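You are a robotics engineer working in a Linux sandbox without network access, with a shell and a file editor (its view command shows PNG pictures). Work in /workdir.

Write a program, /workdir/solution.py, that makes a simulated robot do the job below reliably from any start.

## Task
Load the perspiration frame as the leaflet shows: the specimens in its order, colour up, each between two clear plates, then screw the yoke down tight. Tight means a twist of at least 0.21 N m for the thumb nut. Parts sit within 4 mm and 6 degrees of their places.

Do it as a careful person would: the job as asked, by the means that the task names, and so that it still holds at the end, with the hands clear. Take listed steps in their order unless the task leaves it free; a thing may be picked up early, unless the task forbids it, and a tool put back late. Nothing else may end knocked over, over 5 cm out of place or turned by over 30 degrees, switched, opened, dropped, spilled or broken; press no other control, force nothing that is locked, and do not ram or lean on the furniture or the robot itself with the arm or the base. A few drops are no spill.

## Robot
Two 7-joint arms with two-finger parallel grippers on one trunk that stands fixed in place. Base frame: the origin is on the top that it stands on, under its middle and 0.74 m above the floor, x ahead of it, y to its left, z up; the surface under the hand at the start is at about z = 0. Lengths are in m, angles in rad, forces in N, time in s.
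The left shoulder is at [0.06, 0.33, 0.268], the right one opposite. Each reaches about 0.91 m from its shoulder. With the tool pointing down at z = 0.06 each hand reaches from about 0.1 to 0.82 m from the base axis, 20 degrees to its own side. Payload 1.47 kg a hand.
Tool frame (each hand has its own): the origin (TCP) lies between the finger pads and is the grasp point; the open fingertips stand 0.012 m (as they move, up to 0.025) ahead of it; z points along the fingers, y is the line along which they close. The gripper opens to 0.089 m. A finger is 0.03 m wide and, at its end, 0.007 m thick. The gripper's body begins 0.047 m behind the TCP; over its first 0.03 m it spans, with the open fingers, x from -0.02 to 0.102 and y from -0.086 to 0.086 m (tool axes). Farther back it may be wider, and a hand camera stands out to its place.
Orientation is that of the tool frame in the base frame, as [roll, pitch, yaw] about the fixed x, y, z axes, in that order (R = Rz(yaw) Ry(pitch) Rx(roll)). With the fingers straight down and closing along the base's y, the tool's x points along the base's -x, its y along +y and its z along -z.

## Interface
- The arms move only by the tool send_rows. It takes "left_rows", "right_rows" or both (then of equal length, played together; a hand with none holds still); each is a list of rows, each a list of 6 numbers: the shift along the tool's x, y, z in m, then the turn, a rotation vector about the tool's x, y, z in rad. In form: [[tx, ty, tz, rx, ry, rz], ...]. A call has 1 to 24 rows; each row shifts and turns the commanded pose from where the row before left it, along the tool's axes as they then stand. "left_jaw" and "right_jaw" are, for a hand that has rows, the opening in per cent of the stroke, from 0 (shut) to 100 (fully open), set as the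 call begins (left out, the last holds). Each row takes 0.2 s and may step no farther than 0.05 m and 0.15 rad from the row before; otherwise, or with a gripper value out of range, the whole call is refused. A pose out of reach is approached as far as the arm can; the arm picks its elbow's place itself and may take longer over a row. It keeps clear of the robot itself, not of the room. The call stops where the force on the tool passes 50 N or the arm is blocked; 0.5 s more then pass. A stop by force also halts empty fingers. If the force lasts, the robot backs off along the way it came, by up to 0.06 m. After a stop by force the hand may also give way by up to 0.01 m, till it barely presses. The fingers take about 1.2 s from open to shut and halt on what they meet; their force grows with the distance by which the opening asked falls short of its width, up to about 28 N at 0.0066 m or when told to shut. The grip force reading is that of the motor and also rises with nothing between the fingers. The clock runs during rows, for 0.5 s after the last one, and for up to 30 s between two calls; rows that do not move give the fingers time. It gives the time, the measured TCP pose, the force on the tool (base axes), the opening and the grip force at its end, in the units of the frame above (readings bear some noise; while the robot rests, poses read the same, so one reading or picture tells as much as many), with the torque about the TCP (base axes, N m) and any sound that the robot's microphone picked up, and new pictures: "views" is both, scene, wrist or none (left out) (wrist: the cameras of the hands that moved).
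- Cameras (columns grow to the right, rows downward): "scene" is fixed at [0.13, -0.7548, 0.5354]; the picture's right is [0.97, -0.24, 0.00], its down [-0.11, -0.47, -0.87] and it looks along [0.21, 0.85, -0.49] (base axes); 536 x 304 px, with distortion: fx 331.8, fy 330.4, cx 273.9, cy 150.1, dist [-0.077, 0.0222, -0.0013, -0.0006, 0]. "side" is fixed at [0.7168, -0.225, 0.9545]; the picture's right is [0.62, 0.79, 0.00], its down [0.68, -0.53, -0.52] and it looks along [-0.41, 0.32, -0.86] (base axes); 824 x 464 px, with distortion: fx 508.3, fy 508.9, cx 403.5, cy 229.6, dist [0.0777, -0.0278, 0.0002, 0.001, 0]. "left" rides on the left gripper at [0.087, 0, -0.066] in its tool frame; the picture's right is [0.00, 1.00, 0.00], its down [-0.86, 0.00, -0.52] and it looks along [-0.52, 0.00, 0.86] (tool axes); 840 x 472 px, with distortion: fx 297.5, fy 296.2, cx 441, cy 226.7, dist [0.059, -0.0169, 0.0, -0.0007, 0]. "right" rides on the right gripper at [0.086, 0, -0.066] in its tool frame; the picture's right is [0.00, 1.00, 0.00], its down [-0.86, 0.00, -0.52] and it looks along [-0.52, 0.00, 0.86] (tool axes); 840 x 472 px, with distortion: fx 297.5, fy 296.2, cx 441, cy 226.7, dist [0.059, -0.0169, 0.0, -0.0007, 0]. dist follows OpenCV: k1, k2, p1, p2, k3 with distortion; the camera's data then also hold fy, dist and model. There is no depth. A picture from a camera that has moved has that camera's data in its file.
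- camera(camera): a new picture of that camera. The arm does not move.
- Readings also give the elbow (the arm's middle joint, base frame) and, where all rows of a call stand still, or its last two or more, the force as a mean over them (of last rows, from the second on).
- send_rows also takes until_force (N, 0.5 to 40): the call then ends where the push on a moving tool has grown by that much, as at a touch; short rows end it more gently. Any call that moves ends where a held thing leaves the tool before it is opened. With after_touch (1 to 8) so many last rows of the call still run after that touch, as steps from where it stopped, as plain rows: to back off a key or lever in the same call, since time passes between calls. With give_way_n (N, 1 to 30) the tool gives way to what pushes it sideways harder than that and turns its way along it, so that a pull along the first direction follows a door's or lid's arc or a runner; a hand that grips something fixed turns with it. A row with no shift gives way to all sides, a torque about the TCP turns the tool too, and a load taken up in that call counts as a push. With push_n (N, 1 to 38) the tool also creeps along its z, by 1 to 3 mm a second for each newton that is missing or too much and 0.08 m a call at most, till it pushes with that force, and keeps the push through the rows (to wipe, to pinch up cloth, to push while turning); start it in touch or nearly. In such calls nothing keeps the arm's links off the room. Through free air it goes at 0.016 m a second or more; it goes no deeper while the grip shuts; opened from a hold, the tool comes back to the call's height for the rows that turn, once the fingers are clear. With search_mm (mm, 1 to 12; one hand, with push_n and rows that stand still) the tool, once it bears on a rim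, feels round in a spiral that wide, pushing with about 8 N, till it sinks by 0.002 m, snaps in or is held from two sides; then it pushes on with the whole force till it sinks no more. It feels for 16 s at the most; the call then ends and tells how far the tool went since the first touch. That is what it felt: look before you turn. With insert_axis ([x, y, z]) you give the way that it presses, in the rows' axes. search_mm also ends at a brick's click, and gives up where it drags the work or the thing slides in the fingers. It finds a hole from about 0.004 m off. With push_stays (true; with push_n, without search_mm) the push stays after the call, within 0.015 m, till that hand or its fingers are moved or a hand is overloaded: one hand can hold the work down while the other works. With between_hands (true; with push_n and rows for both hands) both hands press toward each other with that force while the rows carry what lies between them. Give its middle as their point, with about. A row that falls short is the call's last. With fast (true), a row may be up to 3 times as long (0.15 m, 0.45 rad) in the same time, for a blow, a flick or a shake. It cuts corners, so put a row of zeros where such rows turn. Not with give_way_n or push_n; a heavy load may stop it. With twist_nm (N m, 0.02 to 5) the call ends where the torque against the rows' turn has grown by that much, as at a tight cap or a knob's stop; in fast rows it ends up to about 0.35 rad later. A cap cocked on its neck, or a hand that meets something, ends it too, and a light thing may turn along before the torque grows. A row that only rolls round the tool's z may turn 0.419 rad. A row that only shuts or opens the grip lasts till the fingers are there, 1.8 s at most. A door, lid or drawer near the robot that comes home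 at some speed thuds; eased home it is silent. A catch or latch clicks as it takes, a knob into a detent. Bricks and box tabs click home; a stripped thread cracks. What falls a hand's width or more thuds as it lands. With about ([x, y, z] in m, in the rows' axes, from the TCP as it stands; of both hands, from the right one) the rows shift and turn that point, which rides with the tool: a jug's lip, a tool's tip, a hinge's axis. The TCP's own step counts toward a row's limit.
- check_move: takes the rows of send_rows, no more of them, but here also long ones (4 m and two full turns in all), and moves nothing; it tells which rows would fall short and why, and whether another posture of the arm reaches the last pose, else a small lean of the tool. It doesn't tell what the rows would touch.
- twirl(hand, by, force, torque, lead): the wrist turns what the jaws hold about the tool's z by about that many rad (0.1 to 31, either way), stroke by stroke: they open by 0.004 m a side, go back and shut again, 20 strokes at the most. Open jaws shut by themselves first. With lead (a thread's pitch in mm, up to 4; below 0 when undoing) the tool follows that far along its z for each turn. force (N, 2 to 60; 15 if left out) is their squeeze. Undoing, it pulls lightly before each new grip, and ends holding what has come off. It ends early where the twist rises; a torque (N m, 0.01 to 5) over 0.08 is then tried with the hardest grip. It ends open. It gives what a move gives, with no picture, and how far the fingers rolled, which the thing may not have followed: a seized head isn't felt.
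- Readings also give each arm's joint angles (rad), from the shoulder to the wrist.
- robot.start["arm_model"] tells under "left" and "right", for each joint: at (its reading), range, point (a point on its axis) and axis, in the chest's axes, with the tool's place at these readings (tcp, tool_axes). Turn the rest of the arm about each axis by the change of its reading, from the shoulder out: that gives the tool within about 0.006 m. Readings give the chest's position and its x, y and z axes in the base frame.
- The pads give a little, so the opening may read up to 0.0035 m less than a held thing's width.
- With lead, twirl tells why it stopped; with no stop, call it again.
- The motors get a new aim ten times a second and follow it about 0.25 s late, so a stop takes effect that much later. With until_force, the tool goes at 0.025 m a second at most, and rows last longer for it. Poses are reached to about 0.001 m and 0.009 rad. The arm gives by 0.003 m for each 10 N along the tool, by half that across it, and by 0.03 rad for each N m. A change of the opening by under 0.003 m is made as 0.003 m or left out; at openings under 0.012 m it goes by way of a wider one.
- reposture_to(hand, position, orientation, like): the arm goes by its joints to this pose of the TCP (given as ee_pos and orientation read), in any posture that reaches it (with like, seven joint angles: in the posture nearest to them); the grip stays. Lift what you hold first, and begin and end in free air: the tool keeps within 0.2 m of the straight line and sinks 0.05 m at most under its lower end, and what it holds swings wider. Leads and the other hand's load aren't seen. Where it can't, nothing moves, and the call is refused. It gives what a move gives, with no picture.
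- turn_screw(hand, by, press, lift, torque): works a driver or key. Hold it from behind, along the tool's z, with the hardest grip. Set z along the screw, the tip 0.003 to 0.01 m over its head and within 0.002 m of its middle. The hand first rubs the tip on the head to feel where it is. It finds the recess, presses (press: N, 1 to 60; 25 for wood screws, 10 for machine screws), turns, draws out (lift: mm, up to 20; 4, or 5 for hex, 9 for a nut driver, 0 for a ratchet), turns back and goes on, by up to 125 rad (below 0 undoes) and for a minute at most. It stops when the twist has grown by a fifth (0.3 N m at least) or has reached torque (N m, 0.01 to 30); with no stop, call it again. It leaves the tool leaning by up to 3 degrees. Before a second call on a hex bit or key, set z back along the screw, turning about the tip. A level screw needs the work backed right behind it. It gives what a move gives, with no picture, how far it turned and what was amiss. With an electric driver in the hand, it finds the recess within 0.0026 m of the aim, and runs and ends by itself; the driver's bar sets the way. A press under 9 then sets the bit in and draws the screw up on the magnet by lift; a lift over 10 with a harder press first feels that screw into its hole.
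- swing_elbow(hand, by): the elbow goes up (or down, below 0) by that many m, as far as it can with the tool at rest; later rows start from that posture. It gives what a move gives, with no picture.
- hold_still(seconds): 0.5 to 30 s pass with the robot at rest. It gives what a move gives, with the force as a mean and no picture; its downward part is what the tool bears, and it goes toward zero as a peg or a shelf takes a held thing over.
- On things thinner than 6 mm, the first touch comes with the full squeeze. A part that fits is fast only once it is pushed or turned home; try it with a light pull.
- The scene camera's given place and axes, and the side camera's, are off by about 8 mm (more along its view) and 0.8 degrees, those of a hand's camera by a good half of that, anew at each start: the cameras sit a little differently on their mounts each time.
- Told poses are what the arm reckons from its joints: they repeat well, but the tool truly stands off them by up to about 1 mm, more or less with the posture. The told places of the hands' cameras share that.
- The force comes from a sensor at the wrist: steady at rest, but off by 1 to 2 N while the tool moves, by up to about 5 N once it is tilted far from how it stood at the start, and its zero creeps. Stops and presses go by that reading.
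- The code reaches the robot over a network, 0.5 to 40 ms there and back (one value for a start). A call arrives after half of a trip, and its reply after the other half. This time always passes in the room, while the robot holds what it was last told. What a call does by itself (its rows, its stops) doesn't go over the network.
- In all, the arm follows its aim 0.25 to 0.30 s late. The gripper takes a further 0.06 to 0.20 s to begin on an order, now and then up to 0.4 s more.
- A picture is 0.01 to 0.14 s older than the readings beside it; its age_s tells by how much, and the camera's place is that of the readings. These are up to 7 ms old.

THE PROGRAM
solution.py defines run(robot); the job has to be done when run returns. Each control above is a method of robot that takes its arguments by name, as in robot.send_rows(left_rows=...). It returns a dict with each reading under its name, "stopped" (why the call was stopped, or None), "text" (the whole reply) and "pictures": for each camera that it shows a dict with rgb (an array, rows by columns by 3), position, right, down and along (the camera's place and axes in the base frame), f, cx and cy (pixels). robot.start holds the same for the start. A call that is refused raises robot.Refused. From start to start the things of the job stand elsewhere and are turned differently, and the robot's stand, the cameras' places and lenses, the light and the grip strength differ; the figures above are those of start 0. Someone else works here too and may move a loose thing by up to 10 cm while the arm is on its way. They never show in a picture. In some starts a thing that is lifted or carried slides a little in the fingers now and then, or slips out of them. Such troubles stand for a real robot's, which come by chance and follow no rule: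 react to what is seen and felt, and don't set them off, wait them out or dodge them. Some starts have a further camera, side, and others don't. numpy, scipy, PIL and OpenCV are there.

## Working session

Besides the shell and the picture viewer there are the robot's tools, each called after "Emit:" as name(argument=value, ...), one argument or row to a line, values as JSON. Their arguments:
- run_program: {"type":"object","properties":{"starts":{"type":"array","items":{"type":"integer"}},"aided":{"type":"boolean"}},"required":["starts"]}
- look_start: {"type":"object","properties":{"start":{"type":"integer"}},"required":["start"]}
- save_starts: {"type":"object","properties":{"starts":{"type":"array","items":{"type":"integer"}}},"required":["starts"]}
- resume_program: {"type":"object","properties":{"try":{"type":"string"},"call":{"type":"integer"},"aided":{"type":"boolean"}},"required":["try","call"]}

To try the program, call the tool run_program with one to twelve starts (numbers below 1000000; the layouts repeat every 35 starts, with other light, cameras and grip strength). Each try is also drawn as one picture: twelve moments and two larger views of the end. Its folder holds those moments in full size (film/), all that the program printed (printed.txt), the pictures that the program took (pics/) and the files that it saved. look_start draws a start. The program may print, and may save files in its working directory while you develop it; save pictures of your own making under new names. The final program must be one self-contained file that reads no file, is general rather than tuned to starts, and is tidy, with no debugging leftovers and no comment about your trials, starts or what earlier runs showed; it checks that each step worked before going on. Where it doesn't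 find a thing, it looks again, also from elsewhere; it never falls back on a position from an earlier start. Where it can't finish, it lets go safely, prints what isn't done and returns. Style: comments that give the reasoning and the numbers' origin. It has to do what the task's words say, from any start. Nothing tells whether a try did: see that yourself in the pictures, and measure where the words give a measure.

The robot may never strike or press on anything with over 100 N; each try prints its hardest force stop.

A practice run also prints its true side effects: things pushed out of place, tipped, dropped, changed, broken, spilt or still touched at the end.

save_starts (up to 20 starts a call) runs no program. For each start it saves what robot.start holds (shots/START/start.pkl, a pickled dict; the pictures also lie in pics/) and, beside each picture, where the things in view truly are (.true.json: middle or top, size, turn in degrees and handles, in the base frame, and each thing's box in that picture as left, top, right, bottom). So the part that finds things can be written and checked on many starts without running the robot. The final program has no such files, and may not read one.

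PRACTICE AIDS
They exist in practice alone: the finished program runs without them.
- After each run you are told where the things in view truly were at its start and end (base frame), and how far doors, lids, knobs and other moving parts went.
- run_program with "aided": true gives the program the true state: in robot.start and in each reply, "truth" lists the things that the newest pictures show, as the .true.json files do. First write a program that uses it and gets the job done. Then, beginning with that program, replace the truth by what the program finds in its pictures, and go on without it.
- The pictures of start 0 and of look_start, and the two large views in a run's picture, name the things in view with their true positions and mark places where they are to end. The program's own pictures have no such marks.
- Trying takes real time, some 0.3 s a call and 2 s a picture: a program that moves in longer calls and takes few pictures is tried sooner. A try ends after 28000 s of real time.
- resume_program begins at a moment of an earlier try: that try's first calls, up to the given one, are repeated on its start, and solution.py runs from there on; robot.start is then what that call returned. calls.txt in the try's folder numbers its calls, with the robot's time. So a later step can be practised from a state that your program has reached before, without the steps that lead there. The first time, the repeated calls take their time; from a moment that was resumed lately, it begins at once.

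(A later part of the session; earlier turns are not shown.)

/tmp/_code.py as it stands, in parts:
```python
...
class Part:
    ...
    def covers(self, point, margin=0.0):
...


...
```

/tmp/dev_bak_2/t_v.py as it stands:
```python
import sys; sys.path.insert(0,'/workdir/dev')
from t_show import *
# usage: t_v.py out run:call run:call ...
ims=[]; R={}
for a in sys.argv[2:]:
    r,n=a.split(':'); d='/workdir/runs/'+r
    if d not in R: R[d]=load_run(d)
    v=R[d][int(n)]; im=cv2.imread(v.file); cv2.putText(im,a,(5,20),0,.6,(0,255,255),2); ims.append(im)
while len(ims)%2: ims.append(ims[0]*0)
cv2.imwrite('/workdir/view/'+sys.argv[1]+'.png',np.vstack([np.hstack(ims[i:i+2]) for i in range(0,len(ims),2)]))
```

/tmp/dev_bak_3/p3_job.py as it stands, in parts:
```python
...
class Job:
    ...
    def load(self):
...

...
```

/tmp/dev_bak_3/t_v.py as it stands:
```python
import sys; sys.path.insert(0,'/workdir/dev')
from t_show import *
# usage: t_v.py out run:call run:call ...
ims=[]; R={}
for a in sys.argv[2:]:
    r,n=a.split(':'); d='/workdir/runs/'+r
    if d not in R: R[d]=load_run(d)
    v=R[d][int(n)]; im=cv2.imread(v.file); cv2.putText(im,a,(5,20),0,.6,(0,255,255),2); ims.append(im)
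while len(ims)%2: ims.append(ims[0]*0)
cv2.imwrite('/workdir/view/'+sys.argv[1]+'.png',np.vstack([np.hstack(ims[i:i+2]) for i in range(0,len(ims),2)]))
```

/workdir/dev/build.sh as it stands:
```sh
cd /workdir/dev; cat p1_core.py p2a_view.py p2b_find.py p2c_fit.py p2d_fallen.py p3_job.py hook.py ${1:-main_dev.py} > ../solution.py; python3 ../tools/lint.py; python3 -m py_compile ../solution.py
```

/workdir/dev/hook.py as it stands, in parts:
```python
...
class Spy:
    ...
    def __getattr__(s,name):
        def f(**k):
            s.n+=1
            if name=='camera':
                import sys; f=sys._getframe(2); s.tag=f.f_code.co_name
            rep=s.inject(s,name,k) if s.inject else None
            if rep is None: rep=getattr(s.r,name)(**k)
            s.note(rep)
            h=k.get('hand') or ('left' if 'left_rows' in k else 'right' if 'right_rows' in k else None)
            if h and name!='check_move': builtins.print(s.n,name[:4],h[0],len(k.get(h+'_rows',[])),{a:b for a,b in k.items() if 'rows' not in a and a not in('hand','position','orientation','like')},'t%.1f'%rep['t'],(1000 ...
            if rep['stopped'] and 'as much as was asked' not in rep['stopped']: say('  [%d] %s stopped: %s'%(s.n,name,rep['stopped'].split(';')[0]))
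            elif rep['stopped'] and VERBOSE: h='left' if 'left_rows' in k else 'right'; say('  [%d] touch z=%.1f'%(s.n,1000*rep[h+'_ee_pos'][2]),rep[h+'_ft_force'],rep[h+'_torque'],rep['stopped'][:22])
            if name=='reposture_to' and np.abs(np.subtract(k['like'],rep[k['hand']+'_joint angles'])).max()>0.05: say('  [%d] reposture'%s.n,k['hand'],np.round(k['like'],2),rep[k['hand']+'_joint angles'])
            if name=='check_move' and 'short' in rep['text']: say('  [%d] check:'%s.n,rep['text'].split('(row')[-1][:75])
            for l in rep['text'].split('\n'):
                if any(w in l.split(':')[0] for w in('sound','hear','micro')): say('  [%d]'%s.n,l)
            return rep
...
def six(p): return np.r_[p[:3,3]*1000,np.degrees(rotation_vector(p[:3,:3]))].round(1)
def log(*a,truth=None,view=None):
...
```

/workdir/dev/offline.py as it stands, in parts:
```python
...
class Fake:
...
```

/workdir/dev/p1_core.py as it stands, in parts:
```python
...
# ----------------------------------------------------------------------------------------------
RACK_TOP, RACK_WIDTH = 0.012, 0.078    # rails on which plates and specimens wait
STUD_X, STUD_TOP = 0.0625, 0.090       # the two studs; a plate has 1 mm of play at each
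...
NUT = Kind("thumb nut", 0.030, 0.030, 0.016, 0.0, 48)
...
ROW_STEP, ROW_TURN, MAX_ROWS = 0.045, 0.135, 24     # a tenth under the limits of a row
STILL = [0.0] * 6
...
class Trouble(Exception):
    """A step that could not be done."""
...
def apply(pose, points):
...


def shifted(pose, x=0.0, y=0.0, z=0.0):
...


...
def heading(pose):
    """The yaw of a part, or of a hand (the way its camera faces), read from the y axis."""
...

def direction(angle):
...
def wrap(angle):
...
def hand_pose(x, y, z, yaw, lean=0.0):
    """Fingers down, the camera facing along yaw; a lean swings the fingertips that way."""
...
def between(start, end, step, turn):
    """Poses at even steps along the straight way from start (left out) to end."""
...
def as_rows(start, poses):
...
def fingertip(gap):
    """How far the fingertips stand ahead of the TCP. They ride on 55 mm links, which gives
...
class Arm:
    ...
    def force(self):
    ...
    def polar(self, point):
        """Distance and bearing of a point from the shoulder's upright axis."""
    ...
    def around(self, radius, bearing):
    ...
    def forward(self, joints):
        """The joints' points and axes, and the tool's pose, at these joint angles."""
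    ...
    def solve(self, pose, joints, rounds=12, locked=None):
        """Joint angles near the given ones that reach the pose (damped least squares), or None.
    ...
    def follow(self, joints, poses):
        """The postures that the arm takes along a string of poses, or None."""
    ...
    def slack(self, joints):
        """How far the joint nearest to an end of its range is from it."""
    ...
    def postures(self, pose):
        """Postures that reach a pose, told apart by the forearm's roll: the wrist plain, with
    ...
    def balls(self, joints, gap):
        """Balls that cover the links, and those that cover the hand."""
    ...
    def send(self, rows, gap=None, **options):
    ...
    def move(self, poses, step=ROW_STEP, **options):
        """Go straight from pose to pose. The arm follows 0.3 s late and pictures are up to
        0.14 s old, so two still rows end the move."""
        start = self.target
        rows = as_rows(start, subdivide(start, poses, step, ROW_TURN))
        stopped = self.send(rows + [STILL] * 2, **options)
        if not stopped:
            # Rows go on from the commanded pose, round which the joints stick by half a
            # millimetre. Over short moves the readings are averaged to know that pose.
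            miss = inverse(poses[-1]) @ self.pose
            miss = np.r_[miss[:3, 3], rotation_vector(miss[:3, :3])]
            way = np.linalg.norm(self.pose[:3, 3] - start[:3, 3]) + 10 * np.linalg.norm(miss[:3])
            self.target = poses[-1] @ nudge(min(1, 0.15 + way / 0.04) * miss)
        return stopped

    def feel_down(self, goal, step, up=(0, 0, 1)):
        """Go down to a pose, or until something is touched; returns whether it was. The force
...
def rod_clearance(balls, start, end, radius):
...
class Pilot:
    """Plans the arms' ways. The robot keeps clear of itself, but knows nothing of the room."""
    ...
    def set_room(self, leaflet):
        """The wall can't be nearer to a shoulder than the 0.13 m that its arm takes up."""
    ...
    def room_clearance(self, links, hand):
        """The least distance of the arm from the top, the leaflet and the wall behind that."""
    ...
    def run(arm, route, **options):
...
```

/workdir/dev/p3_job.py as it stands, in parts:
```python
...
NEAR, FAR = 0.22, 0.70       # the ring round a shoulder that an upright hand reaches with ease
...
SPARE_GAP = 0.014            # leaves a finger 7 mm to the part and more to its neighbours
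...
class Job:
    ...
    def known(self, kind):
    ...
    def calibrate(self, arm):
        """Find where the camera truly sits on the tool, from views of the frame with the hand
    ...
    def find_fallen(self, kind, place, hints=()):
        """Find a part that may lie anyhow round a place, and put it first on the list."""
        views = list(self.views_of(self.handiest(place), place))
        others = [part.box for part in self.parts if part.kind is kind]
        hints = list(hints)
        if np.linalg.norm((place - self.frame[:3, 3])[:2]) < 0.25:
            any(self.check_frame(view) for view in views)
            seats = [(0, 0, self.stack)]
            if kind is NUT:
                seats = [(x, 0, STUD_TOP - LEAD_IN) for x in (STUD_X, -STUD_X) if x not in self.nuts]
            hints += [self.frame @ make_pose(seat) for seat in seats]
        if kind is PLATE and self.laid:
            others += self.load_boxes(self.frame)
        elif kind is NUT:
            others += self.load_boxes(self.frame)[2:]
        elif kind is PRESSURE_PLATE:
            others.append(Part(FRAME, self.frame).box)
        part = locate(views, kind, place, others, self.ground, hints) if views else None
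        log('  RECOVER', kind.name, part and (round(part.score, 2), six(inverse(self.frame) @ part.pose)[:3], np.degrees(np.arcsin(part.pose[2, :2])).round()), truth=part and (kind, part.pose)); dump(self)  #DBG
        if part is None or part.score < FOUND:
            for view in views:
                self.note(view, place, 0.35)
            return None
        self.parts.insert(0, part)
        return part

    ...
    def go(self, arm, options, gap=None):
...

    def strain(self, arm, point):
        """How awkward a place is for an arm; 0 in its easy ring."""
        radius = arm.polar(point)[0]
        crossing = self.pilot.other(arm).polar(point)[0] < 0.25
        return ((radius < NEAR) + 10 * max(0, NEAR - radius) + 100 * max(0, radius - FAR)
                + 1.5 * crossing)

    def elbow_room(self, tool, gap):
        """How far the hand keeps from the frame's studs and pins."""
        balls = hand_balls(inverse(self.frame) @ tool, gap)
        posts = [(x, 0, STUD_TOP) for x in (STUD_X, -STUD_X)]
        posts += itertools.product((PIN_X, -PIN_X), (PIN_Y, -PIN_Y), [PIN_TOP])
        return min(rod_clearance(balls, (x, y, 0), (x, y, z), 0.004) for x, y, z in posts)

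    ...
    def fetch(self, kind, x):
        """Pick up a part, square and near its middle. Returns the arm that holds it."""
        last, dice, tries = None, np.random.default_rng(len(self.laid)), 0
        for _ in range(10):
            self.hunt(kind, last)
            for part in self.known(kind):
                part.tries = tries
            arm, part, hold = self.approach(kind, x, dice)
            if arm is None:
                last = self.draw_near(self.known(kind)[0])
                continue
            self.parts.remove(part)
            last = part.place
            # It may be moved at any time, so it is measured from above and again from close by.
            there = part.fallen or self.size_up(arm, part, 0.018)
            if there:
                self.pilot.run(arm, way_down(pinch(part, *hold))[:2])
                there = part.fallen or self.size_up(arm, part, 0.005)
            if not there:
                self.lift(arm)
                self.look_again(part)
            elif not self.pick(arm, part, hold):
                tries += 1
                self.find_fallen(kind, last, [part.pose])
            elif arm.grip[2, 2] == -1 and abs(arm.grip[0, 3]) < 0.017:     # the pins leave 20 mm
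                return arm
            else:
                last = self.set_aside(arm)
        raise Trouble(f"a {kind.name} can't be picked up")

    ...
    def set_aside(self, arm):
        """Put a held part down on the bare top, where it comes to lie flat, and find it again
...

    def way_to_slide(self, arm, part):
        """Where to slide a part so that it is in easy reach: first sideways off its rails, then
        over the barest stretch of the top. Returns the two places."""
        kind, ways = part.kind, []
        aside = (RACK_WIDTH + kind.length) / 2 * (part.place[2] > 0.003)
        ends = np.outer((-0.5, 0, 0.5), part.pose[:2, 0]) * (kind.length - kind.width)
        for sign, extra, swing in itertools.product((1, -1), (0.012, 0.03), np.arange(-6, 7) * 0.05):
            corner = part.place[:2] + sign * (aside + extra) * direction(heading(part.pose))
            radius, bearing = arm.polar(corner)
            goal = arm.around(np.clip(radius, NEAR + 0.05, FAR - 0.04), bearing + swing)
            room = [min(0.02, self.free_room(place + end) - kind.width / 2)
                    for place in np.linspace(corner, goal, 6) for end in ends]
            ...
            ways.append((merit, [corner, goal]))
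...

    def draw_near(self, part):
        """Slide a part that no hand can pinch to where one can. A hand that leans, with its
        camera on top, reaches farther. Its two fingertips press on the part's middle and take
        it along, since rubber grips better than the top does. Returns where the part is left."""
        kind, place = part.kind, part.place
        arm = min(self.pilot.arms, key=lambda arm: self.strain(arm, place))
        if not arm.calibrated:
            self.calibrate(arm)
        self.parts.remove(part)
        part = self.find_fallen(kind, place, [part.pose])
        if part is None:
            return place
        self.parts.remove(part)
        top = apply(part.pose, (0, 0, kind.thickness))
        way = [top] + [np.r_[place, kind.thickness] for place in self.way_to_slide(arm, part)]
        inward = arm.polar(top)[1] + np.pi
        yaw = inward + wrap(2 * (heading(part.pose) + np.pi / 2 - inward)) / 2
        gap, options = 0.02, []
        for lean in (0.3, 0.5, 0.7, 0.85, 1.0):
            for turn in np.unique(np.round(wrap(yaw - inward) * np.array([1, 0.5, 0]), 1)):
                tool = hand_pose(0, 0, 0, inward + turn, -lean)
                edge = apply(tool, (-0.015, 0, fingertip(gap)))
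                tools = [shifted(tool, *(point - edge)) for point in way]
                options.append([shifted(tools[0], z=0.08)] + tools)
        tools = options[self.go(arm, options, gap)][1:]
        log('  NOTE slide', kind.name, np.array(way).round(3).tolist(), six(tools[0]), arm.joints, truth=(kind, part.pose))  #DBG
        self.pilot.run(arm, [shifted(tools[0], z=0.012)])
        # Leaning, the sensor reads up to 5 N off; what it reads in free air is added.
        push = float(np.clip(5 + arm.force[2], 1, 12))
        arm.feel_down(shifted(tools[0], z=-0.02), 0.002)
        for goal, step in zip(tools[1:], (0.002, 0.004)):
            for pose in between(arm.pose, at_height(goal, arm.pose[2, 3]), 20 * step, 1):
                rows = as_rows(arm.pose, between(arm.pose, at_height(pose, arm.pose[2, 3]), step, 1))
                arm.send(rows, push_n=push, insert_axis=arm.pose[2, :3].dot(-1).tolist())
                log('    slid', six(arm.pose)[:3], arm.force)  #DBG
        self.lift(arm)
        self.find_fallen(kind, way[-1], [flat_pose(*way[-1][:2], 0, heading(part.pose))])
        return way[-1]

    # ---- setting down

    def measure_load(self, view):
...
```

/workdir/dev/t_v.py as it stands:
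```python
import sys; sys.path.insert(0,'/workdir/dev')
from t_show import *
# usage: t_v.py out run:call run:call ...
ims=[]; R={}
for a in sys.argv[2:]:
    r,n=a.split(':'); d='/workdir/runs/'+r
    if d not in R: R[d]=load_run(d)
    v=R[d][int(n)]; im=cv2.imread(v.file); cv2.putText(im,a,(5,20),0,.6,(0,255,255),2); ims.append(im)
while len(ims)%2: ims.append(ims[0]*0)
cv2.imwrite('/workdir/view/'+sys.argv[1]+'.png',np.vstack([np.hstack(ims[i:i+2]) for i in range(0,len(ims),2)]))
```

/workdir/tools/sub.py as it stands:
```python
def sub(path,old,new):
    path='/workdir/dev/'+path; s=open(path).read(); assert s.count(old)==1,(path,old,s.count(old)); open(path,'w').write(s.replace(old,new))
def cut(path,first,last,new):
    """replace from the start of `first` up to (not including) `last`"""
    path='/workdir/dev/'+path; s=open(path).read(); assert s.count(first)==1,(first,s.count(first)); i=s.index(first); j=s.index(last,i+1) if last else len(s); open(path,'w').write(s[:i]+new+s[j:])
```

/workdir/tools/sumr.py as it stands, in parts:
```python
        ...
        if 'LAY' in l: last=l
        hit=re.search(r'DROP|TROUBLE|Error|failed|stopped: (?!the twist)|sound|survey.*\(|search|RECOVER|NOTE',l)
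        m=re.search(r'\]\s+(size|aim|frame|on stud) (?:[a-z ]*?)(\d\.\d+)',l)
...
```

View /workdir/runs/025_start4/film.png

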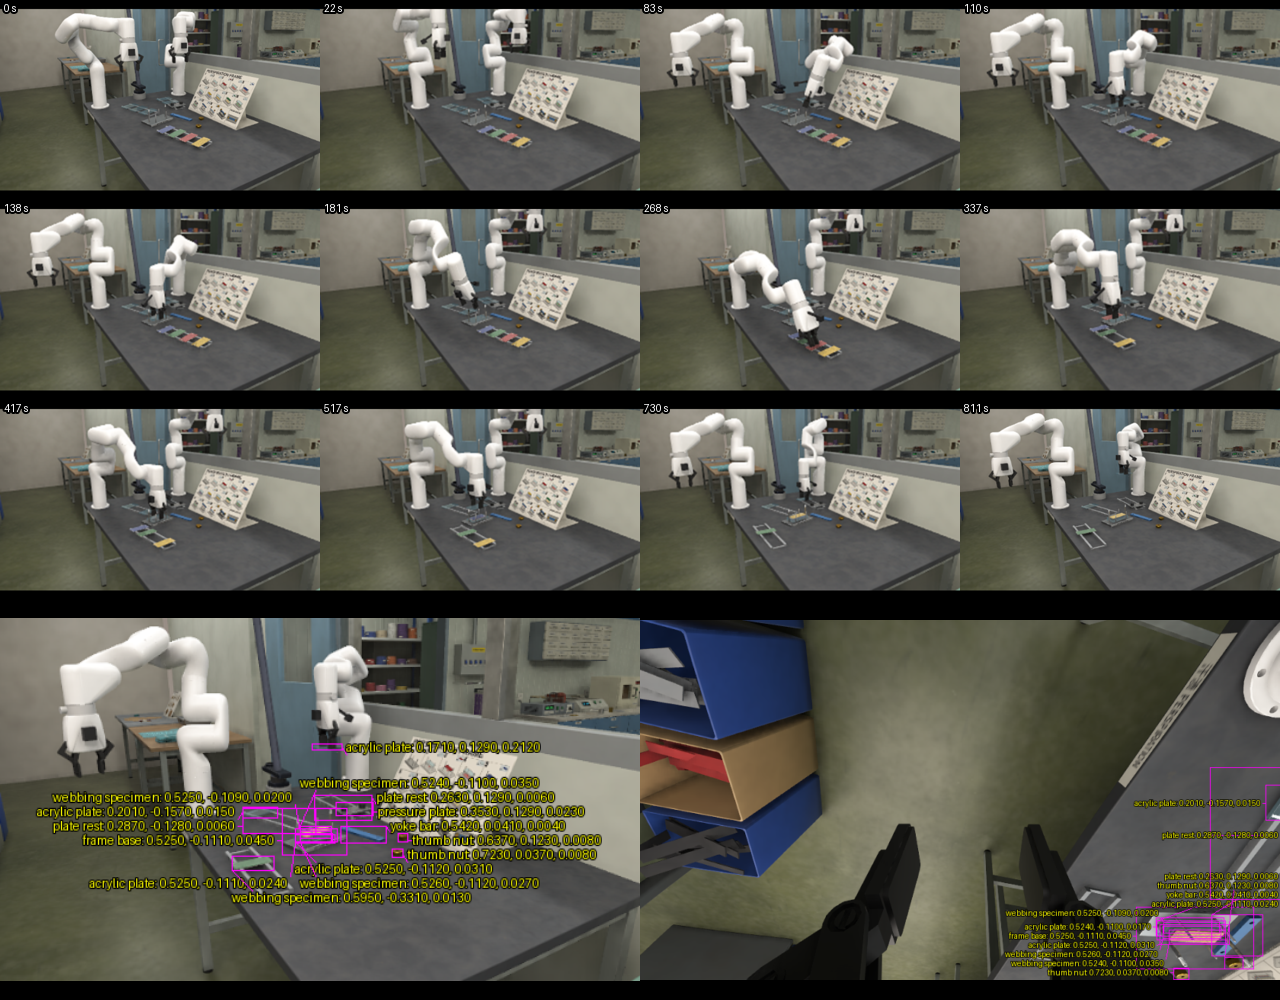

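```bash
cd /workdir; sed -n '/\[354\]/,$p' runs/025_start4/log.txt | cut -c1-190; awk '$1>=354 && $1<=370' runs/025_start4/trace.txt | cut -c1-170; grep survey runs/025_start4/log.txt; ls runs/025_start4/film
python3 - <<'E'
import sys; sys.path.insert(0,'/workdir/dev')
from t_show import *
S=pickle.load(open('runs/025_start4/states.pkl','rb')); k=max(x for x in S if x!='bare'); s=S[k]
L=pickle.load(open('runs/025_start4/log.pkl','rb'))
P=Pilot(Fake(s['start'])); P.set_room(s['leaflet']); a=P.arms[0]; print(s['leaflet'].round(2),P.wall)
for rd in [l['state'] for l in L[-2:]]+[s['readings']]:
    q=np.array(rd['left_joint angles']); l,h=a.balls(q,.05); print(q,rd['left_elbow'],P.room_clearance(l,h)); print(l.round(3))
E
```

```text
[354]   frame 0.95 [-0.1  0.   0.5 -0.1] | true [-0.2 -0.4] foot -0.2 yaw 0.6 tilt 0
[354]   inspect 0.88 [ 0.5  0.1 -0.7  0.   0.  -0.3] | true [0.5 0.2] foot 0.7 yaw -0.2 tilt 0
[354] LAY clear plate
[359]   size clear plate 0.85 [-3.2  5.3  0.8  0.  -0.4 -0.4] | true [-0.9 -0.6] foot -0.8 yaw 0.4 tilt 0
[361]   size clear plate 0.88 [-0.2  0.   0.4 -0.1 -0.1  0. ] | true [-0.7 -0.6] foot -0.4 yaw 0.4 tilt 0
[363]   low False [-0.5  0.5  0.2 -0.1  0.  -0.3]
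  [365] send_rows stopped: stopped in row 5 (left hand): the arm was blocked (forearm on something outside)
[365]   NOTE stopped in row 5 (left hand): the arm was blocked (forearm on something outside); the commanded pose is now the measured one
[366]   reposture left [-0.06 -0.89  0.6   2.62  0.47  1.35  2.3 ]
  [367] send_rows stopped: stopped in row 3 (left hand): the arm was blocked (forearm on something outside)
[367]   NOTE stopped in row 3 (left hand): the arm was blocked (forearm on something outside); the commanded pose is now the measured one
[368]   reposture left [-0.06 -0.89  0.6   2.62  0.47  1.35  2.3 ]
  [369] send_rows stopped: stopped in row 3 (left hand): the arm was blocked (forearm on something outside)
[369]   NOTE stopped in row 3 (left hand): the arm was blocked (forearm on something outside); the commanded pose is now the measured one
[370]   reposture left [-0.06 -0.89  0.6   2.62  0.47  1.35  2.3 ]
[371]   reposture left [-0.06 -0.89  0.6   2.62  0.47  1.35  1.3 ]
[372]   reposture left [-0.68 -0.95  0.67  2.61  0.54  1.39  1.2 ]
[373]   reposture left [-0.06 -0.89  0.6   2.62  0.47  1.35 -1.99]
[374]   reposture left [-0.68 -0.95  0.67  2.61  0.54  1.39  2.2 ]
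[375]   NOTE the left hand finds no way there
[376]   reposture left [-0.06 -0.89  0.6   2.62  0.47  1.35  2.3 ]
[377]   reposture left [-0.06 -0.89  0.6   2.62  0.47  1.35  1.3 ]
[378]   reposture left [-0.68 -0.95  0.67  2.61  0.54  1.39  1.2 ]
[379]   reposture left [-0.06 -0.89  0.6   2.62  0.47  1.35 -1.99]
[380]   reposture left [-0.68 -0.95  0.67  2.61  0.54  1.39  2.2 ]
[381]   NOTE the left hand finds no way there
[382]   reposture left [-0.06 -0.89  0.6   2.62  0.47  1.35  2.3 ]
[383]   reposture left [-0.06 -0.89  0.6   2.62  0.47  1.35  1.3 ]
[384]   reposture left [-0.68 -0.95  0.67  2.61  0.54  1.39  1.2 ]
[385]   reposture left [-0.06 -0.89  0.6   2.62  0.47  1.35 -1.99]
[386]   reposture left [-0.68 -0.95  0.67  2.61  0.54  1.39  2.2 ]
356 send r 22 {} t716.7 [ 233.8 -669.4  239.7] [-0.2  0.5  0.6] gap 54.0 
358 send l 22 {'left_jaw': 80.98987626546682} t723.8 [177.6 134.7 139.4] [0.  0.2 0. ] gap 72.1 
360 send l 5 {} t726.2 [172.4 130.9  63.6] [0.  0.4 0. ] gap 72.1 
362 send l 3 {} t727.5 [172.3 130.6  56.4] [ 0.   0.4 -0.1] gap 72.1 
363 send l 9 {'until_force': 3.5} t729.9 [172.9 130.3  32.5] [-0.1  0.3  0. ] gap 72.1 
364 send l 1 {'left_jaw': 56.24288688436141} t731.8 [172.9 130.2  32.6] [-0.2  0.3  0.2] gap 58.0 
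365 send l 5 {} t734.0 [172.1 129.  131. ] [ 0.2  0.4 -0.6] gap 58.0 stopped in row 5 (left hand): the arm wa
366 send l 4 {} t735.4 [171.6 129.4 140.1] [-0.1  0.4 -0.6] gap 58.0 
367 send l 4 {} t745.9 [171.8 128.4 170.2] [-0.1  0.2 -0.6] gap 58.0 stopped in row 3 (left hand): the arm wa
368 send l 4 {} t747.3 [171.8 128.4 170. ] [ 0.   0.2 -0.5] gap 58.0 
369 send l 4 {} t755.1 [171.1 128.7 187.1] [ 0.1  0.3 -0.4] gap 58.0 stopped in row 3 (left hand): the arm wa
370 send l 4 {} t756.5 [171.1 128.8 187.1] [ 0.   0.2 -0.5] gap 58.0 
[18] survey [0.65 0.17] []
00_0s.png
01_22s.png
02_83s.png
03_110s.png
04_138s.png
05_181s.png
06_268s.png
07_337s.png
08_417s.png
09_517s.png
10_730s.png
11_811s.png
[[-0.03 -1.    0.    0.65]
 [ 1.   -0.03  0.    0.17]
 [ 0.    0.    1.    0.  ]
 [ 0.    0.    0.    1.  ]] 0.3065540566054137
[-0.04 -1.4   0.98  2.87  0.96  1.55  1.76] [-0.2222, 0.276, 0.3481] 0.06039071541475641
[[-0.08  0.32  0.29  0.07]
 [-0.23  0.32  0.32  0.07]
 [-0.22  0.28  0.35  0.09]
 [-0.15  0.2   0.39  0.06]
 [-0.07  0.18  0.39  0.06]
 [ 0.02  0.17  0.39  0.06]
 [ 0.1   0.15  0.39  0.07]
 [ 0.18  0.13  0.37  0.05]
 [ 0.18  0.13  0.29  0.04]]
[ 0.56 -0.64  0.69  3.05  0.62  0.71  2.21] [-0.079, 0.3781, 0.5269] -0.03824607894391158
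[[-0.01  0.38  0.39  0.07]
 [-0.09  0.42  0.5   0.07]
 [-0.08  0.38  0.53  0.09]
 [-0.03  0.28  0.51  0.06]
 [ 0.02  0.25  0.44  0.06]
 [ 0.07  0.21  0.38  0.06]
 [ 0.11  0.18  0.31  0.07]
 [ 0.17  0.13  0.29  0.05]
 [ 0.17  0.13  0.21  0.04]]
[ 0.42 -1.06  0.49  2.72  0.43  1.42  2.17] [-0.162, 0.4021, 0.4529] -0.05145768864632666
[[-0.06  0.38  0.34  0.07]
 [-0.17  0.43  0.41  0.07]
 [-0.16  0.4   0.45  0.09]
 [-0.11  0.32  0.51  0.06]
 [-0.04  0.27  0.5   0.06]
 [ 0.04  0.23  0.49  0.06]
 [ 0.1   0.17  0.48  0.07]
 [ 0.17  0.13  0.46  0.05]
 [ 0.17  0.13  0.38  0.04]]
```

```bash
cd /workdir; cat > dev/t_ik.py <<'E'
import sys; sys.path.insert(0,'/workdir/dev')
from t_show import *
st=pickle.load(open('shots/0/start.pkl','rb')); P=Pilot(Fake(st)); A={a.side:a for a in P.arms}
print(A['left'].low,A['left'].high)
out=[]
for d in sorted(glob.glob('runs/02[145]_start*')):
    L=pickle.load(open(d+'/log.pkl','rb'))
    for l0,l1 in zip(L,L[1:]):
        if l0['cam']==l1['cam'] and l0['tag']=='size_up' and l1['tag']=='size_up' and l1['n']-l0['n']==2:
            a=A[l0['cam']]; q0,q1=(np.array(l['state'][a.side+'_joint angles']) for l in(l0,l1))
            p=a.follow(q0,[a.forward(q1)[2]])
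            if p is None: print('none',d,l0['n']); continue
            e=np.linalg.norm(a.forward(p[-1])[0][3]-a.forward(q1)[0][3])
            out.append((e,d[5:],l0['n'],a.polar(a.forward(q1)[2][:3,3])[0],q0,q1,p[-1]))
out.sort(key=lambda o:-o[0])
for o in out[:14]: print('%.3f'%o[0],o[1],o[2],'r %.2f'%o[3],*o[4:])
print(len(out),np.percentile([o[0] for o in out],[50,75,90]))
E
python3 dev/t_ik.py; grep -h -m3 -A6 "check" runs/003_start0/printed.txt runs/004_start0/printed.txt runs/005_start0/printed.txt | cut -c1-400 | head -20; head -c 600 runs/025_start4/calls.txt
```

```text
[-3.05 -2.02 -3.05 -0.05 -3.05 -1.66 -3.05] [3.05 2.06 3.05 3.16 3.05 3.11 3.05]
0.248 025_start4 359 r 0.23 [-0.04 -1.4   0.98  2.87  0.96  1.55  1.76] [ 0.56 -0.64  0.69  3.05  0.62  0.71  2.21] [ 0.02 -1.34  1.3   2.96  1.27  1.39  1.76]
0.039 024_start5 279 r 0.17 [ 0.73 -1.8  -0.91  2.96 -0.95  1.92 -2.62] [ 0.44 -1.75 -1.31  3.14 -1.32  1.75 -2.77] [ 0.47 -1.87 -1.36  3.13 -1.36  1.87 -2.74]
0.017 024_start1 363 r 0.16 [-1.24 -0.61  0.75  2.73 -2.64 -0.95  2.17] [-1.24 -0.33  0.85  2.82 -2.68 -0.59  2.28] [-1.34 -0.38  0.92  2.84 -2.6  -0.62  2.16]
0.014 021_start2 134 r 0.15 [-1.39 -0.63  0.65  2.77 -2.69 -0.95  2.02] [-1.38 -0.35  0.76  2.86 -2.7  -0.59  2.14] [-1.47 -0.39  0.82  2.87 -2.63 -0.61  2.04]
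0.012 024_start5 201 r 0.19 [-0.77 -0.71  0.94  2.69 -2.48 -1.03  2.73] [-0.9  -0.59  1.21  2.81 -2.29 -0.76  2.65] [-0.88 -0.55  1.2   2.8  -2.33 -0.74  2.7 ]
0.007 024_start5 573 r 0.45 [ 0.48  0.06  0.23  2.24 -0.03  0.84 -2.4 ] [ 0.6   0.23  0.11  2.3  -0.04  0.61 -2.41] [ 0.49  0.23  0.22  2.3  -0.08  0.62 -2.38]
0.007 025_start6 539 r 0.39 [ 2.18 -0.45 -1.28  2.42 -0.54  0.93 -1.87] [ 2.55 -0.36 -1.77  2.5  -0.61  0.66 -1.88] [ 2.56 -0.34 -1.78  2.51 -0.57  0.64 -1.9 ]
0.006 021_start1 43 r 0.42 [ 0.44 -0.05 -0.59  2.36 -0.05  0.83 -0.26] [ 0.54  0.16 -0.69  2.43  0.2   0.59 -0.44] [ 0.43  0.15 -0.58  2.43  0.16  0.59 -0.41]
0.006 025_start6 180 r 0.37 [-0.23 -0.67  1.27  2.46  0.74  1.05  0.41] [-0.44 -0.58  1.6   2.53  0.87  0.81  0.32] [-0.44 -0.56  1.6   2.53  0.85  0.79  0.34]
0.005 025_start1 367 r 0.16 [-1.22 -0.6   0.74  2.72 -2.66 -0.94  2.2 ] [-1.29 -0.36  0.89  2.83 -2.64 -0.6   2.23] [-1.32 -0.38  0.91  2.84 -2.61 -0.61  2.2 ]
0.005 021_start3 102 r 0.35 [ 0.   -0.72  1.14  2.57  0.76  1.07  0.66] [-0.2  -0.59  1.5   2.61  0.88  0.81  0.68] [-0.2  -0.58  1.5   2.61  0.87  0.79  0.69]
0.005 024_start2 451 r 0.65 [ 0.92  0.72  0.03  1.26 -0.01  1.16  0.43] [ 0.96  0.81 -0.02  1.36  0.01  0.97  0.45] [ 0.94  0.81  0.02  1.36 -0.02  0.97  0.46]
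0.004 024_start5 438 r 0.37 [ 1.52 -0.81 -1.3   2.44 -0.87  1.15 -2.49] [ 1.68 -0.77 -1.59  2.51 -1.02  0.95 -2.4 ] [ 1.68 -0.76 -1.59  2.51 -1.01  0.94 -2.41]
0.004 021_start2 212 r 0.51 [ 1.14  0.23  0.01  2.02 -0.    0.89  0.95] [ 1.19  0.36 -0.03  2.09  0.01  0.7   0.95] [ 1.15  0.36  0.01  2.09 -0.01  0.7   0.96]
131 [0. 0. 0.]
1 1.4 s send_rows
2 2.8 s reposture_to
3 2.8 s camera
4 5.4 s reposture_to
5 5.4 s camera
6 8.0 s reposture_to
7 8.0 s camera
8 10.6 s reposture_to
9 10.6 s camera
10 12.0 s send_rows
11 14.1 s reposture_to
12 14.1 s camera
13 16.7 s reposture_to
14 16.7 s camera
15 19.3 s reposture_to
16 19.3 s camera
17 21.9 s reposture_to
18 21.9 s camera
19 37.4 s check_move
20 41.1 s send_rows
21 46.9 s check_move
22 49.5 s send_rows
23 61.1 s check_move
24 64.9 s send_rows
25 70.5 s reposture_to
26 71.3 s check_move
27 75.0 s send_rows
28 75.0 s camera
29 75.7 s check_move
30 79.5 s send_rows
31 79.5 s c
```

```bash
cd /workdir; cat > dev/t_ik2.py <<'E'
import sys; sys.path.insert(0,'/workdir/dev')
from t_show import *
st=pickle.load(open('shots/0/start.pkl','rb')); P=Pilot(Fake(st)); A={a.side:a for a in P.arms}
def comp(a,q):
    links,hand=a.balls(q,.072); balls=np.vstack([links,hand]); pts=a.forward(q)[0]
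    return np.array([rod_clearance(hand,np.r_[a.shoulder[:2],0],a.shoulder,.066),np.linalg.norm(links[6,:3]-a.shoulder)-.138,rod_clearance(balls,(0,0,0),(-.1,0,.9),.05),rod_clearance(links[3:],np.r_[a.shoulder[:2],0],a.shoulder,.066),rod_clearance(links[6:],a.shoulder,pts[2],.066)])*1000
a=A['left']
for q in ([-0.04,-1.4,0.98,2.87,0.96,1.55,1.76],[0.02,-1.34,1.3,2.96,1.27,1.39,1.76],[0.56,-0.64,0.69,3.05,0.62,0.71,2.21]): print(comp(a,np.array(q)), a.forward(np.array(q))[0][[3,4,6]].round(3).tolist())
R=[]
for d in sorted(glob.glob('runs/02[145]_start*')):
    for l in pickle.load(open(d+'/log.pkl','rb')):
        if l['cam'] in A: a=A[l['cam']]; q=np.array(l['state'][a.side+'_joint angles']); R.append((comp(a,q),d[5:],l['n'],a.side,q))
for k in range(5):
    print('--',k)
    for r in sorted(R,key=lambda r:r[0][k])[:4]: print(*r)
E
python3 dev/t_ik2.py; grep -n "check" runs/02[145]*/log.txt | cut -d: -f3- | sed 's/\[[0-9]*\]//; s/[0-9.]\+/N/g' | sort | uniq -c | sort -rn | head -12
```

```text
[70.33 81.69 71.72 83.69 83.69] [[-0.222, 0.275, 0.347], [0.104, 0.15, 0.386], [0.179, 0.136, 0.289]]
[69.6  54.96 64.78 56.96 56.96] [[-0.223, 0.285, 0.349], [0.097, 0.146, 0.311], [0.172, 0.13, 0.214]]
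[ 68.68  28.17 108.65  30.17  30.17] [[-0.078, 0.377, 0.527], [0.111, 0.177, 0.309], [0.172, 0.131, 0.213]]
-- 0
[  5.56  70.42 237.96  31.75  31.75] 021_start2 188 left [ 1.35 -0.46 -0.83  2.91  2.56 -0.64 -2.05]
[ 7.42 55.88 39.72 34.48 34.38] 024_start2 274 left [ 1.94  0.7  -2.12  2.96 -2.28 -0.81  2.19]
[  7.79  52.27 304.19  54.27  54.27] 025_start6 368 left [ 0.69 -1.66 -0.91  2.97 -0.93  1.77 -2.26]
[ 11.73  16.62 293.98  18.62  18.62] 025_start6 370 left [ 0.6  -1.6  -1.29  3.09 -1.29  1.61 -2.26]
-- 1
[78.75 -3.08 93.93 -1.08 -1.08] 024_start2 189 left [-0.67 -0.71 -0.24  3.16 -0.24  0.7  -0.64]
[ 12.74   2.78 273.87   4.78   4.78] 024_start5 281 left [ 0.44 -1.75 -1.31  3.14 -1.32  1.75 -2.77]
[ 68.9   16.02 198.35  18.02  18.02] 025_start6 298 left [-0.11 -0.89 -0.91  3.09 -0.88  0.92  0.17]
[ 69.12  16.02 197.84  18.02  18.02] 024_start6 295 left [-0.11 -0.89 -0.91  3.09 -0.88  0.92  0.16]
-- 2
[13.89 96.5   7.81 45.75 45.75] 024_start2 272 left [ 1.99  0.87 -2.33  2.82 -2.47 -1.11  2.24]
[186.48 183.47   8.72 172.93 179.72] 024_start7 39 left [-0.24 -1.03  1.16  2.52  0.73  1.31  1.41]
[186.58 183.47   8.86 172.93 179.72] 021_start7 39 left [-0.24 -1.02  1.16  2.52  0.73  1.31  1.41]
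[101.75 117.86  12.29 117.73 119.77] 024_start2 36 left [ 0.1  -1.62  1.03  2.75  0.94  1.68  0.78]
-- 3
[78.75 -3.08 93.93 -1.08 -1.08] 024_start2 189 left [-0.67 -0.71 -0.24  3.16 -0.24  0.7  -0.64]
[ 12.74   2.78 273.87   4.78   4.78] 024_start5 281 left [ 0.44 -1.75 -1.31  3.14 -1.32  1.75 -2.77]
[ 68.9   16.02 198.35  18.02  18.02] 025_start6 298 left [-0.11 -0.89 -0.91  3.09 -0.88  0.92  0.17]
[ 69.12  16.02 197.84  18.02  18.02] 024_start6 295 left [-0.11 -0.89 -0.91  3.09 -0.88  0.92  0.16]
-- 4
[78.75 -3.08 93.93 -1.08 -1.08] 024_start2 189 left [-0.67 -0.71 -0.24  3.16 -0.24  0.7  -0.64]
[ 12.74   2.78 273.87   4.78   4.78] 024_start5 281 left [ 0.44 -1.75 -1.31  3.14 -1.32  1.75 -2.77]
[ 68.9   16.02 198.35  18.02  18.02] 025_start6 298 left [-0.11 -0.89 -0.91  3.09 -0.88  0.92  0.17]
[ 69.12  16.02 197.84  18.02  18.02] 024_start6 295 left [-0.11 -0.89 -0.91  3.09 -0.88  0.92  0.16]
     18    check:  N: the arm would meet the robot's body; short by N m and N rad; anot
      6    check:  N: joint N at its end (N is at the shoulder); short by N m and N r
      4    check:  N: the arm would meet the robot's body; short by N m and N rad; anoth
      4    check:  N: the arm would meet the other arm; short by N m and N rad; anoth
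      2    check:  N: the arm would meet the robot's body; short by N m and N rad; ano
      2    check:  N: the arm would meet the other arm; short by N m and N rad; anothe
      2    check:  N: joint N at its end (N is at the shoulder); short by N m and N rad
      1    check:  N: the arm would meet the robot's body; short by N m and N rad; an
```

View /workdir/runs/025_start4/film/10_730s.png

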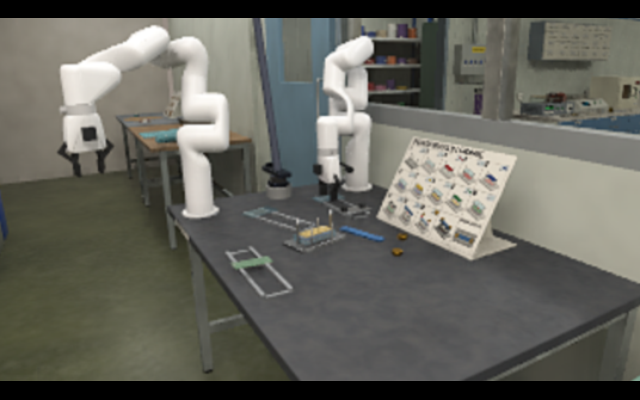

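```bash
cd /workdir; cat > /tmp/t.py <<'E'
import sys; sys.path.insert(0,'/workdir/dev')
from t_show import *
st=pickle.load(open('shots/4/start.pkl','rb')); P=Pilot(Fake(st)); a=P.arms[1]; b=.3
for lean in (.3,.5,.7,.85,1.0,1.15):
  for gap in(.0,.02):
    tool=hand_pose(0,0,0,b+np.pi,-lean); edge=apply(tool,(-.015,0,fingertip(gap)))
    q=a.postures(shifted(tool,*(np.r_[a.around(.7,b),.009]-edge)))[0]; r=.7
    while True:
        p=shifted(tool,*(np.r_[a.around(r+.002,b),.009]-edge)); n=a.solve(p,q,rounds=60)
        if n is None or a.slack(n)<.03: break
        q=n; r+=.002
    l,h=a.balls(q,gap); print(lean,gap,round(r,3),q,'low',(l[:,2]-l[:,3]).min().round(3),(h[:5,2]-h[:5,3]).round(3)*1000)
for z in(.035,.065,.14):
    q=a.postures(hand_pose(*a.around(.65,b),z,b))[0]; r=.65
    while True:
        n=a.solve(hand_pose(*a.around(r+.001,b),z,b),q,rounds=12)
        if n is None: break
        q=n; r+=.001
    print(z,r,q)
E
python3 /tmp/t.py; python3 dev/t_v.py a 025_start4:108 025_start4:299
```

```text
0.3 0.0 0.788 [ 0.3   1.41  0.    0.42 -0.    1.01  0.  ] low 0.135 [ 92.  68. 109. 133.  82.]
0.3 0.02 0.788 [ 0.3   1.4   0.    0.43 -0.    1.01  0.  ] low 0.135 [ 92.  69. 110. 134.  83.]
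0.5 0.0 0.83 [ 0.3   1.41  0.    0.52 -0.    0.71  0.  ] low 0.124 [ 84.  64. 120. 137.  67.]
0.5 0.02 0.83 [ 0.3   1.4   0.    0.53 -0.    0.71  0.  ] low 0.125 [ 85.  65. 121. 138.  67.]
0.7 0.0 0.864 [ 0.3   1.49  0.    0.49 -0.    0.47  0.  ] low 0.107 [ 71.  56. 126. 136.  48.]
0.7 0.02 0.864 [ 0.3   1.47  0.    0.51 -0.    0.46  0.  ] low 0.107 [ 72.  56. 127. 136.  48.]
0.85 0.0 0.88 [ 0.3   1.53  0.    0.52 -0.    0.25  0.  ] low 0.072 [ 59.  48. 127. 130.  32.]
0.85 0.02 0.882 [ 0.3   1.58  0.    0.41 -0.    0.3   0.  ] low 0.073 [ 60.  48. 127. 131.  32.]
1.0 0.0 0.888 [ 0.3   1.58 -0.    0.53 -0.    0.03  0.  ] low 0.034 [ 44.  38. 124. 122.  15.]
1.0 0.02 0.89 [ 0.3   1.61 -0.    0.48 -0.    0.06  0.  ] low 0.035 [ 45.  38. 125. 122.  15.]
1.15 0.0 0.888 [ 0.3   1.65 -0.    0.51 -0.   -0.17  0.  ] low -0.006 [ 28.  26. 118. 110.  -3.]
1.15 0.02 0.89 [ 0.3   1.71 -0.    0.41 -0.   -0.12  0.  ] low -0.005 [ 28.  27. 119. 111.  -2.]
0.035 0.7250000000000001 [ 0.39  1.36 -0.41  0.45  0.41  1.36  3.05]
0.065 0.7240000000000001 [ 0.39  1.32 -0.43  0.44  0.42  1.42  3.05]
0.14 0.7140000000000001 [ 0.41  1.2  -0.46  0.46  0.43  1.53  3.05]
```

View /workdir/view/a.png

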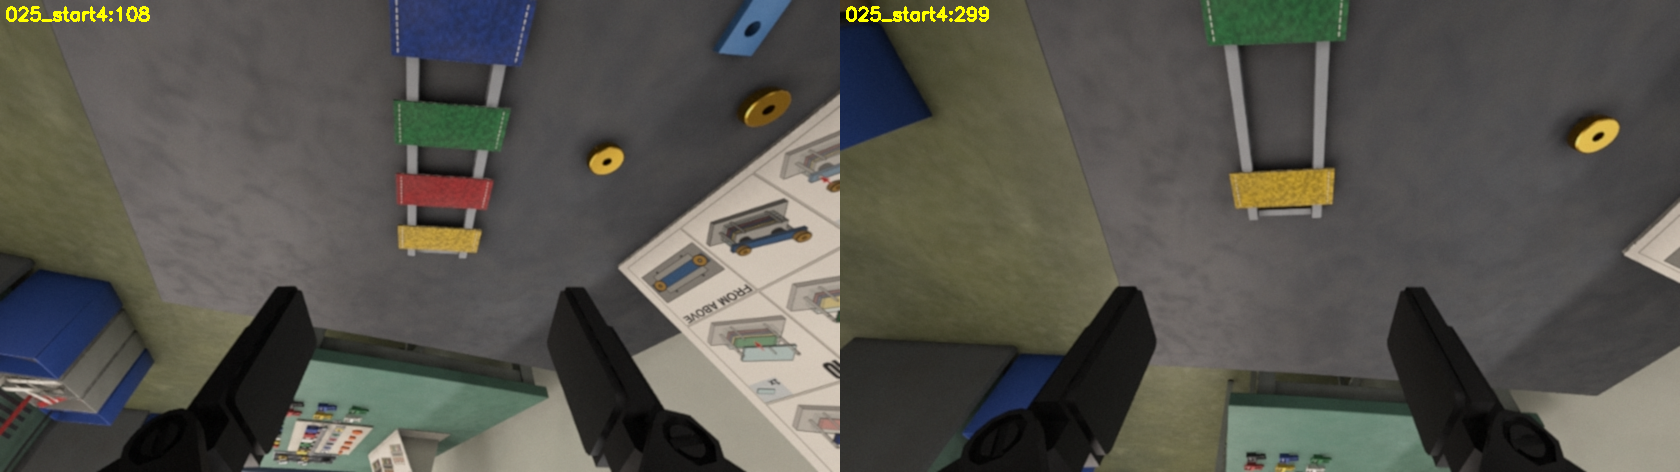

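```bash
cd /workdir; PYTHONPATH=tools python3 - <<'E'
from sub import *
cut('p3_job.py','    def way_to_slide(self, arm, part):','    # ---- setting down','''    def draw_near(self, part):
        """Slide a part that no hand can pinch toward the shoulder, along its rails if it is on
        them. A neighbour that is in the way is put aside first."""
        kind, place = part.kind, part.place
        arm = min(self.pilot.arms, key=lambda arm: self.strain(arm, place))
        inward, on_rails = arm.polar(place)[1] + np.pi, place[2] > RACK_TOP - 0.003
        if on_rails:
            inward += wrap(2 * (heading(part.pose) + np.pi / 2 - inward)) / 2
        way = np.outer(np.arange(0.01, 0.3, 0.002), np.r_[direction(inward), 0])
        shift = next((step for step in way if arm.polar(place + step)[0] < FAR + 0.005), None)
        if shift is None or arm.polar(place)[0] < FAR - 0.02:
            raise Trouble(f"the {kind.name} is out of reach")
        for other in self.parts:
            if other is not part and other.covers(np.linspace(place, place + shift, 9),
                                                  kind.width / 2 + SPARE_GAP).any():
                self.set_aside(self.fetch(other.kind, 0))
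                return
        if not arm.calibrated:
            self.calibrate(arm)
        self.parts.remove(part)
        part = self.find_fallen(kind, place, [part.pose])
        if part is not None:
            self.slide(arm, part, shift + (place - part.place) * (1, 1, 0), inward, on_rails)

    def slide(self, arm, part, shift, inward, on_rails):
        """A hand that leans, with its camera on top, reaches 0.87 m with the lower edge of its
        fingertips. Between the rails they hook the part's far side. Elsewhere they press on it
        and take it along, but on rails no farther than they must, since the rack comes too."""
        kind, ahead = part.kind, np.r_[direction(inward), 0]
        spot = part.place - (kind.width / 2 + 0.012) * ahead - (0, 0, 0.003)
        beyond = arm.polar(spot)[0] - 0.87
        hooks = on_rails and beyond < 0
        if hooks:
            stroke = shift + 0.008 * ahead
        else:
            spot = part.place + (0, 0, kind.thickness)
            stroke = shift = min(beyond + 0.004, 0.04) * ahead if on_rails else shift
        gap, options = 0.0 if kind is NUT else 0.02, []
        for lean in (0.5, 0.7, 0.85):
            tool = hand_pose(0, 0, 0, inward, -lean)
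            tool = shifted(tool, *(spot - apply(tool, (-0.015, 0, fingertip(gap)))))
            options.append([shifted(tool, *(0.03 * ahead + (0, 0, 0.1))), shifted(tool, z=0.018),
                            tool, shifted(tool, *stroke)])
        _, above, tool, end = options[self.go(arm, options, gap)]
        log('  NOTE slide', kind.name, hooks, shift * 1000, six(tool), arm.joints, truth=(kind, part.pose))  #DBG
        self.pilot.run(arm, [above])
        # Leaning, the sensor reads up to 5 N off; what it reads in free air is added.
        pressing = {"push_n": float(np.clip(4 + arm.force[2], 1, 12)),
                    "insert_axis": (-tool[2, :3]).tolist()}
        touched = arm.feel_down(shifted(tool, z=0 if hooks else -0.006), 0.002)
        if touched:
            end = shifted(arm.pose, *stroke)
            arm.send(as_rows(arm.pose, between(arm.pose, end, 0.004, ROW_TURN)), **pressing)
        else:
            arm.move([end], step=0.005)
        log('    slid', touched, six(arm.pose)[:3], arm.force)  #DBG
        self.pilot.run(arm, [shifted(arm.pose, z=0.02),
                             shifted(arm.pose, *(0.03 * ahead + (0, 0, 0.1)))])
        carried = [other for other in self.parts if on_rails and not hooks and other.place[2] > 0.009
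                   and np.linalg.norm(np.cross(other.place - part.place, ahead)) < 0.02]
        for moved in set(carried + [part]):
            moved.pose, moved.fallen = shifted(moved.pose, *shift), False

''')
sub('p3_job.py','''                last = self.draw_near(self.known(kind)[0])
''','''                self.draw_near(min(self.known(kind), key=lambda part: min(
                    self.strain(arm, part.place) for arm in self.pilot.arms)))
''')
cut('p3_job.py','    def strain(self, arm, point):','    def elbow_room(','''    def strain(self, arm, point):
        """How awkward a place is for an arm; 0 in its easy ring. Close to the column the elbow
        stands behind the shoulder, and the robot may turn it upright though a wall is there."""
        radius, bearing = arm.polar(point)
        crossing = self.pilot.other(arm).polar(point)[0] < 0.25
        elbow = np.r_[arm.around(0.8 * (radius - 0.43), bearing), 0.5, 0.085]
        cramped = self.pilot.room_clearance(elbow[None], elbow[None]) < -0.01
        return ((radius < NEAR) + 10 * max(0, NEAR - radius) + 100 * max(0, radius - FAR)
                + 1.5 * crossing + 3 * cramped)

''')
sub('p1_core.py',"RACK_TOP, RACK_WIDTH = 0.012, 0.078    #","RACK_TOP = 0.012                       #")
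sub('p1_core.py',"""        stopped = self.send(rows + [STILL] * 2, **options)
""","""        guess = self.follow(self.joints, poses); q0 = self.joints  #DBG
        stopped = self.send(rows + [STILL] * 2, **options)
        if guess and not stopped and np.linalg.norm(self.forward(guess[-1])[0][3] - self.forward(self.joints)[0][3]) > 0.04: log('  IK', self.side, len(rows), q0, guess[-1], self.joints)  #DBG
""")
sub('hook.py',"'gap %.1f'%(1000*rep[h+'_finger_gap']),","'gap %.1f'%(1000*rep[h+'_finger_gap']),np.array(rep[h+'_joint angles']),")
E
sed -i 's/RECOVER|NOTE/RECOVER|NOTE|IK/' tools/sumr.py; sed -i "s/part and (round(part.score, 2), six(inverse(self.frame) @ part.pose)\[:3\], np.degrees(np.arcsin(part.pose\[2, :2\])).round())/*([round(part.score, 2), six(inverse(self.frame) @ part.pose)[:3], np.degrees(np.arcsin(part.pose[2, :2])).round()] if part else [None])/" dev/p3_job.py; sh dev/build.sh
```

```text
(no output)
```

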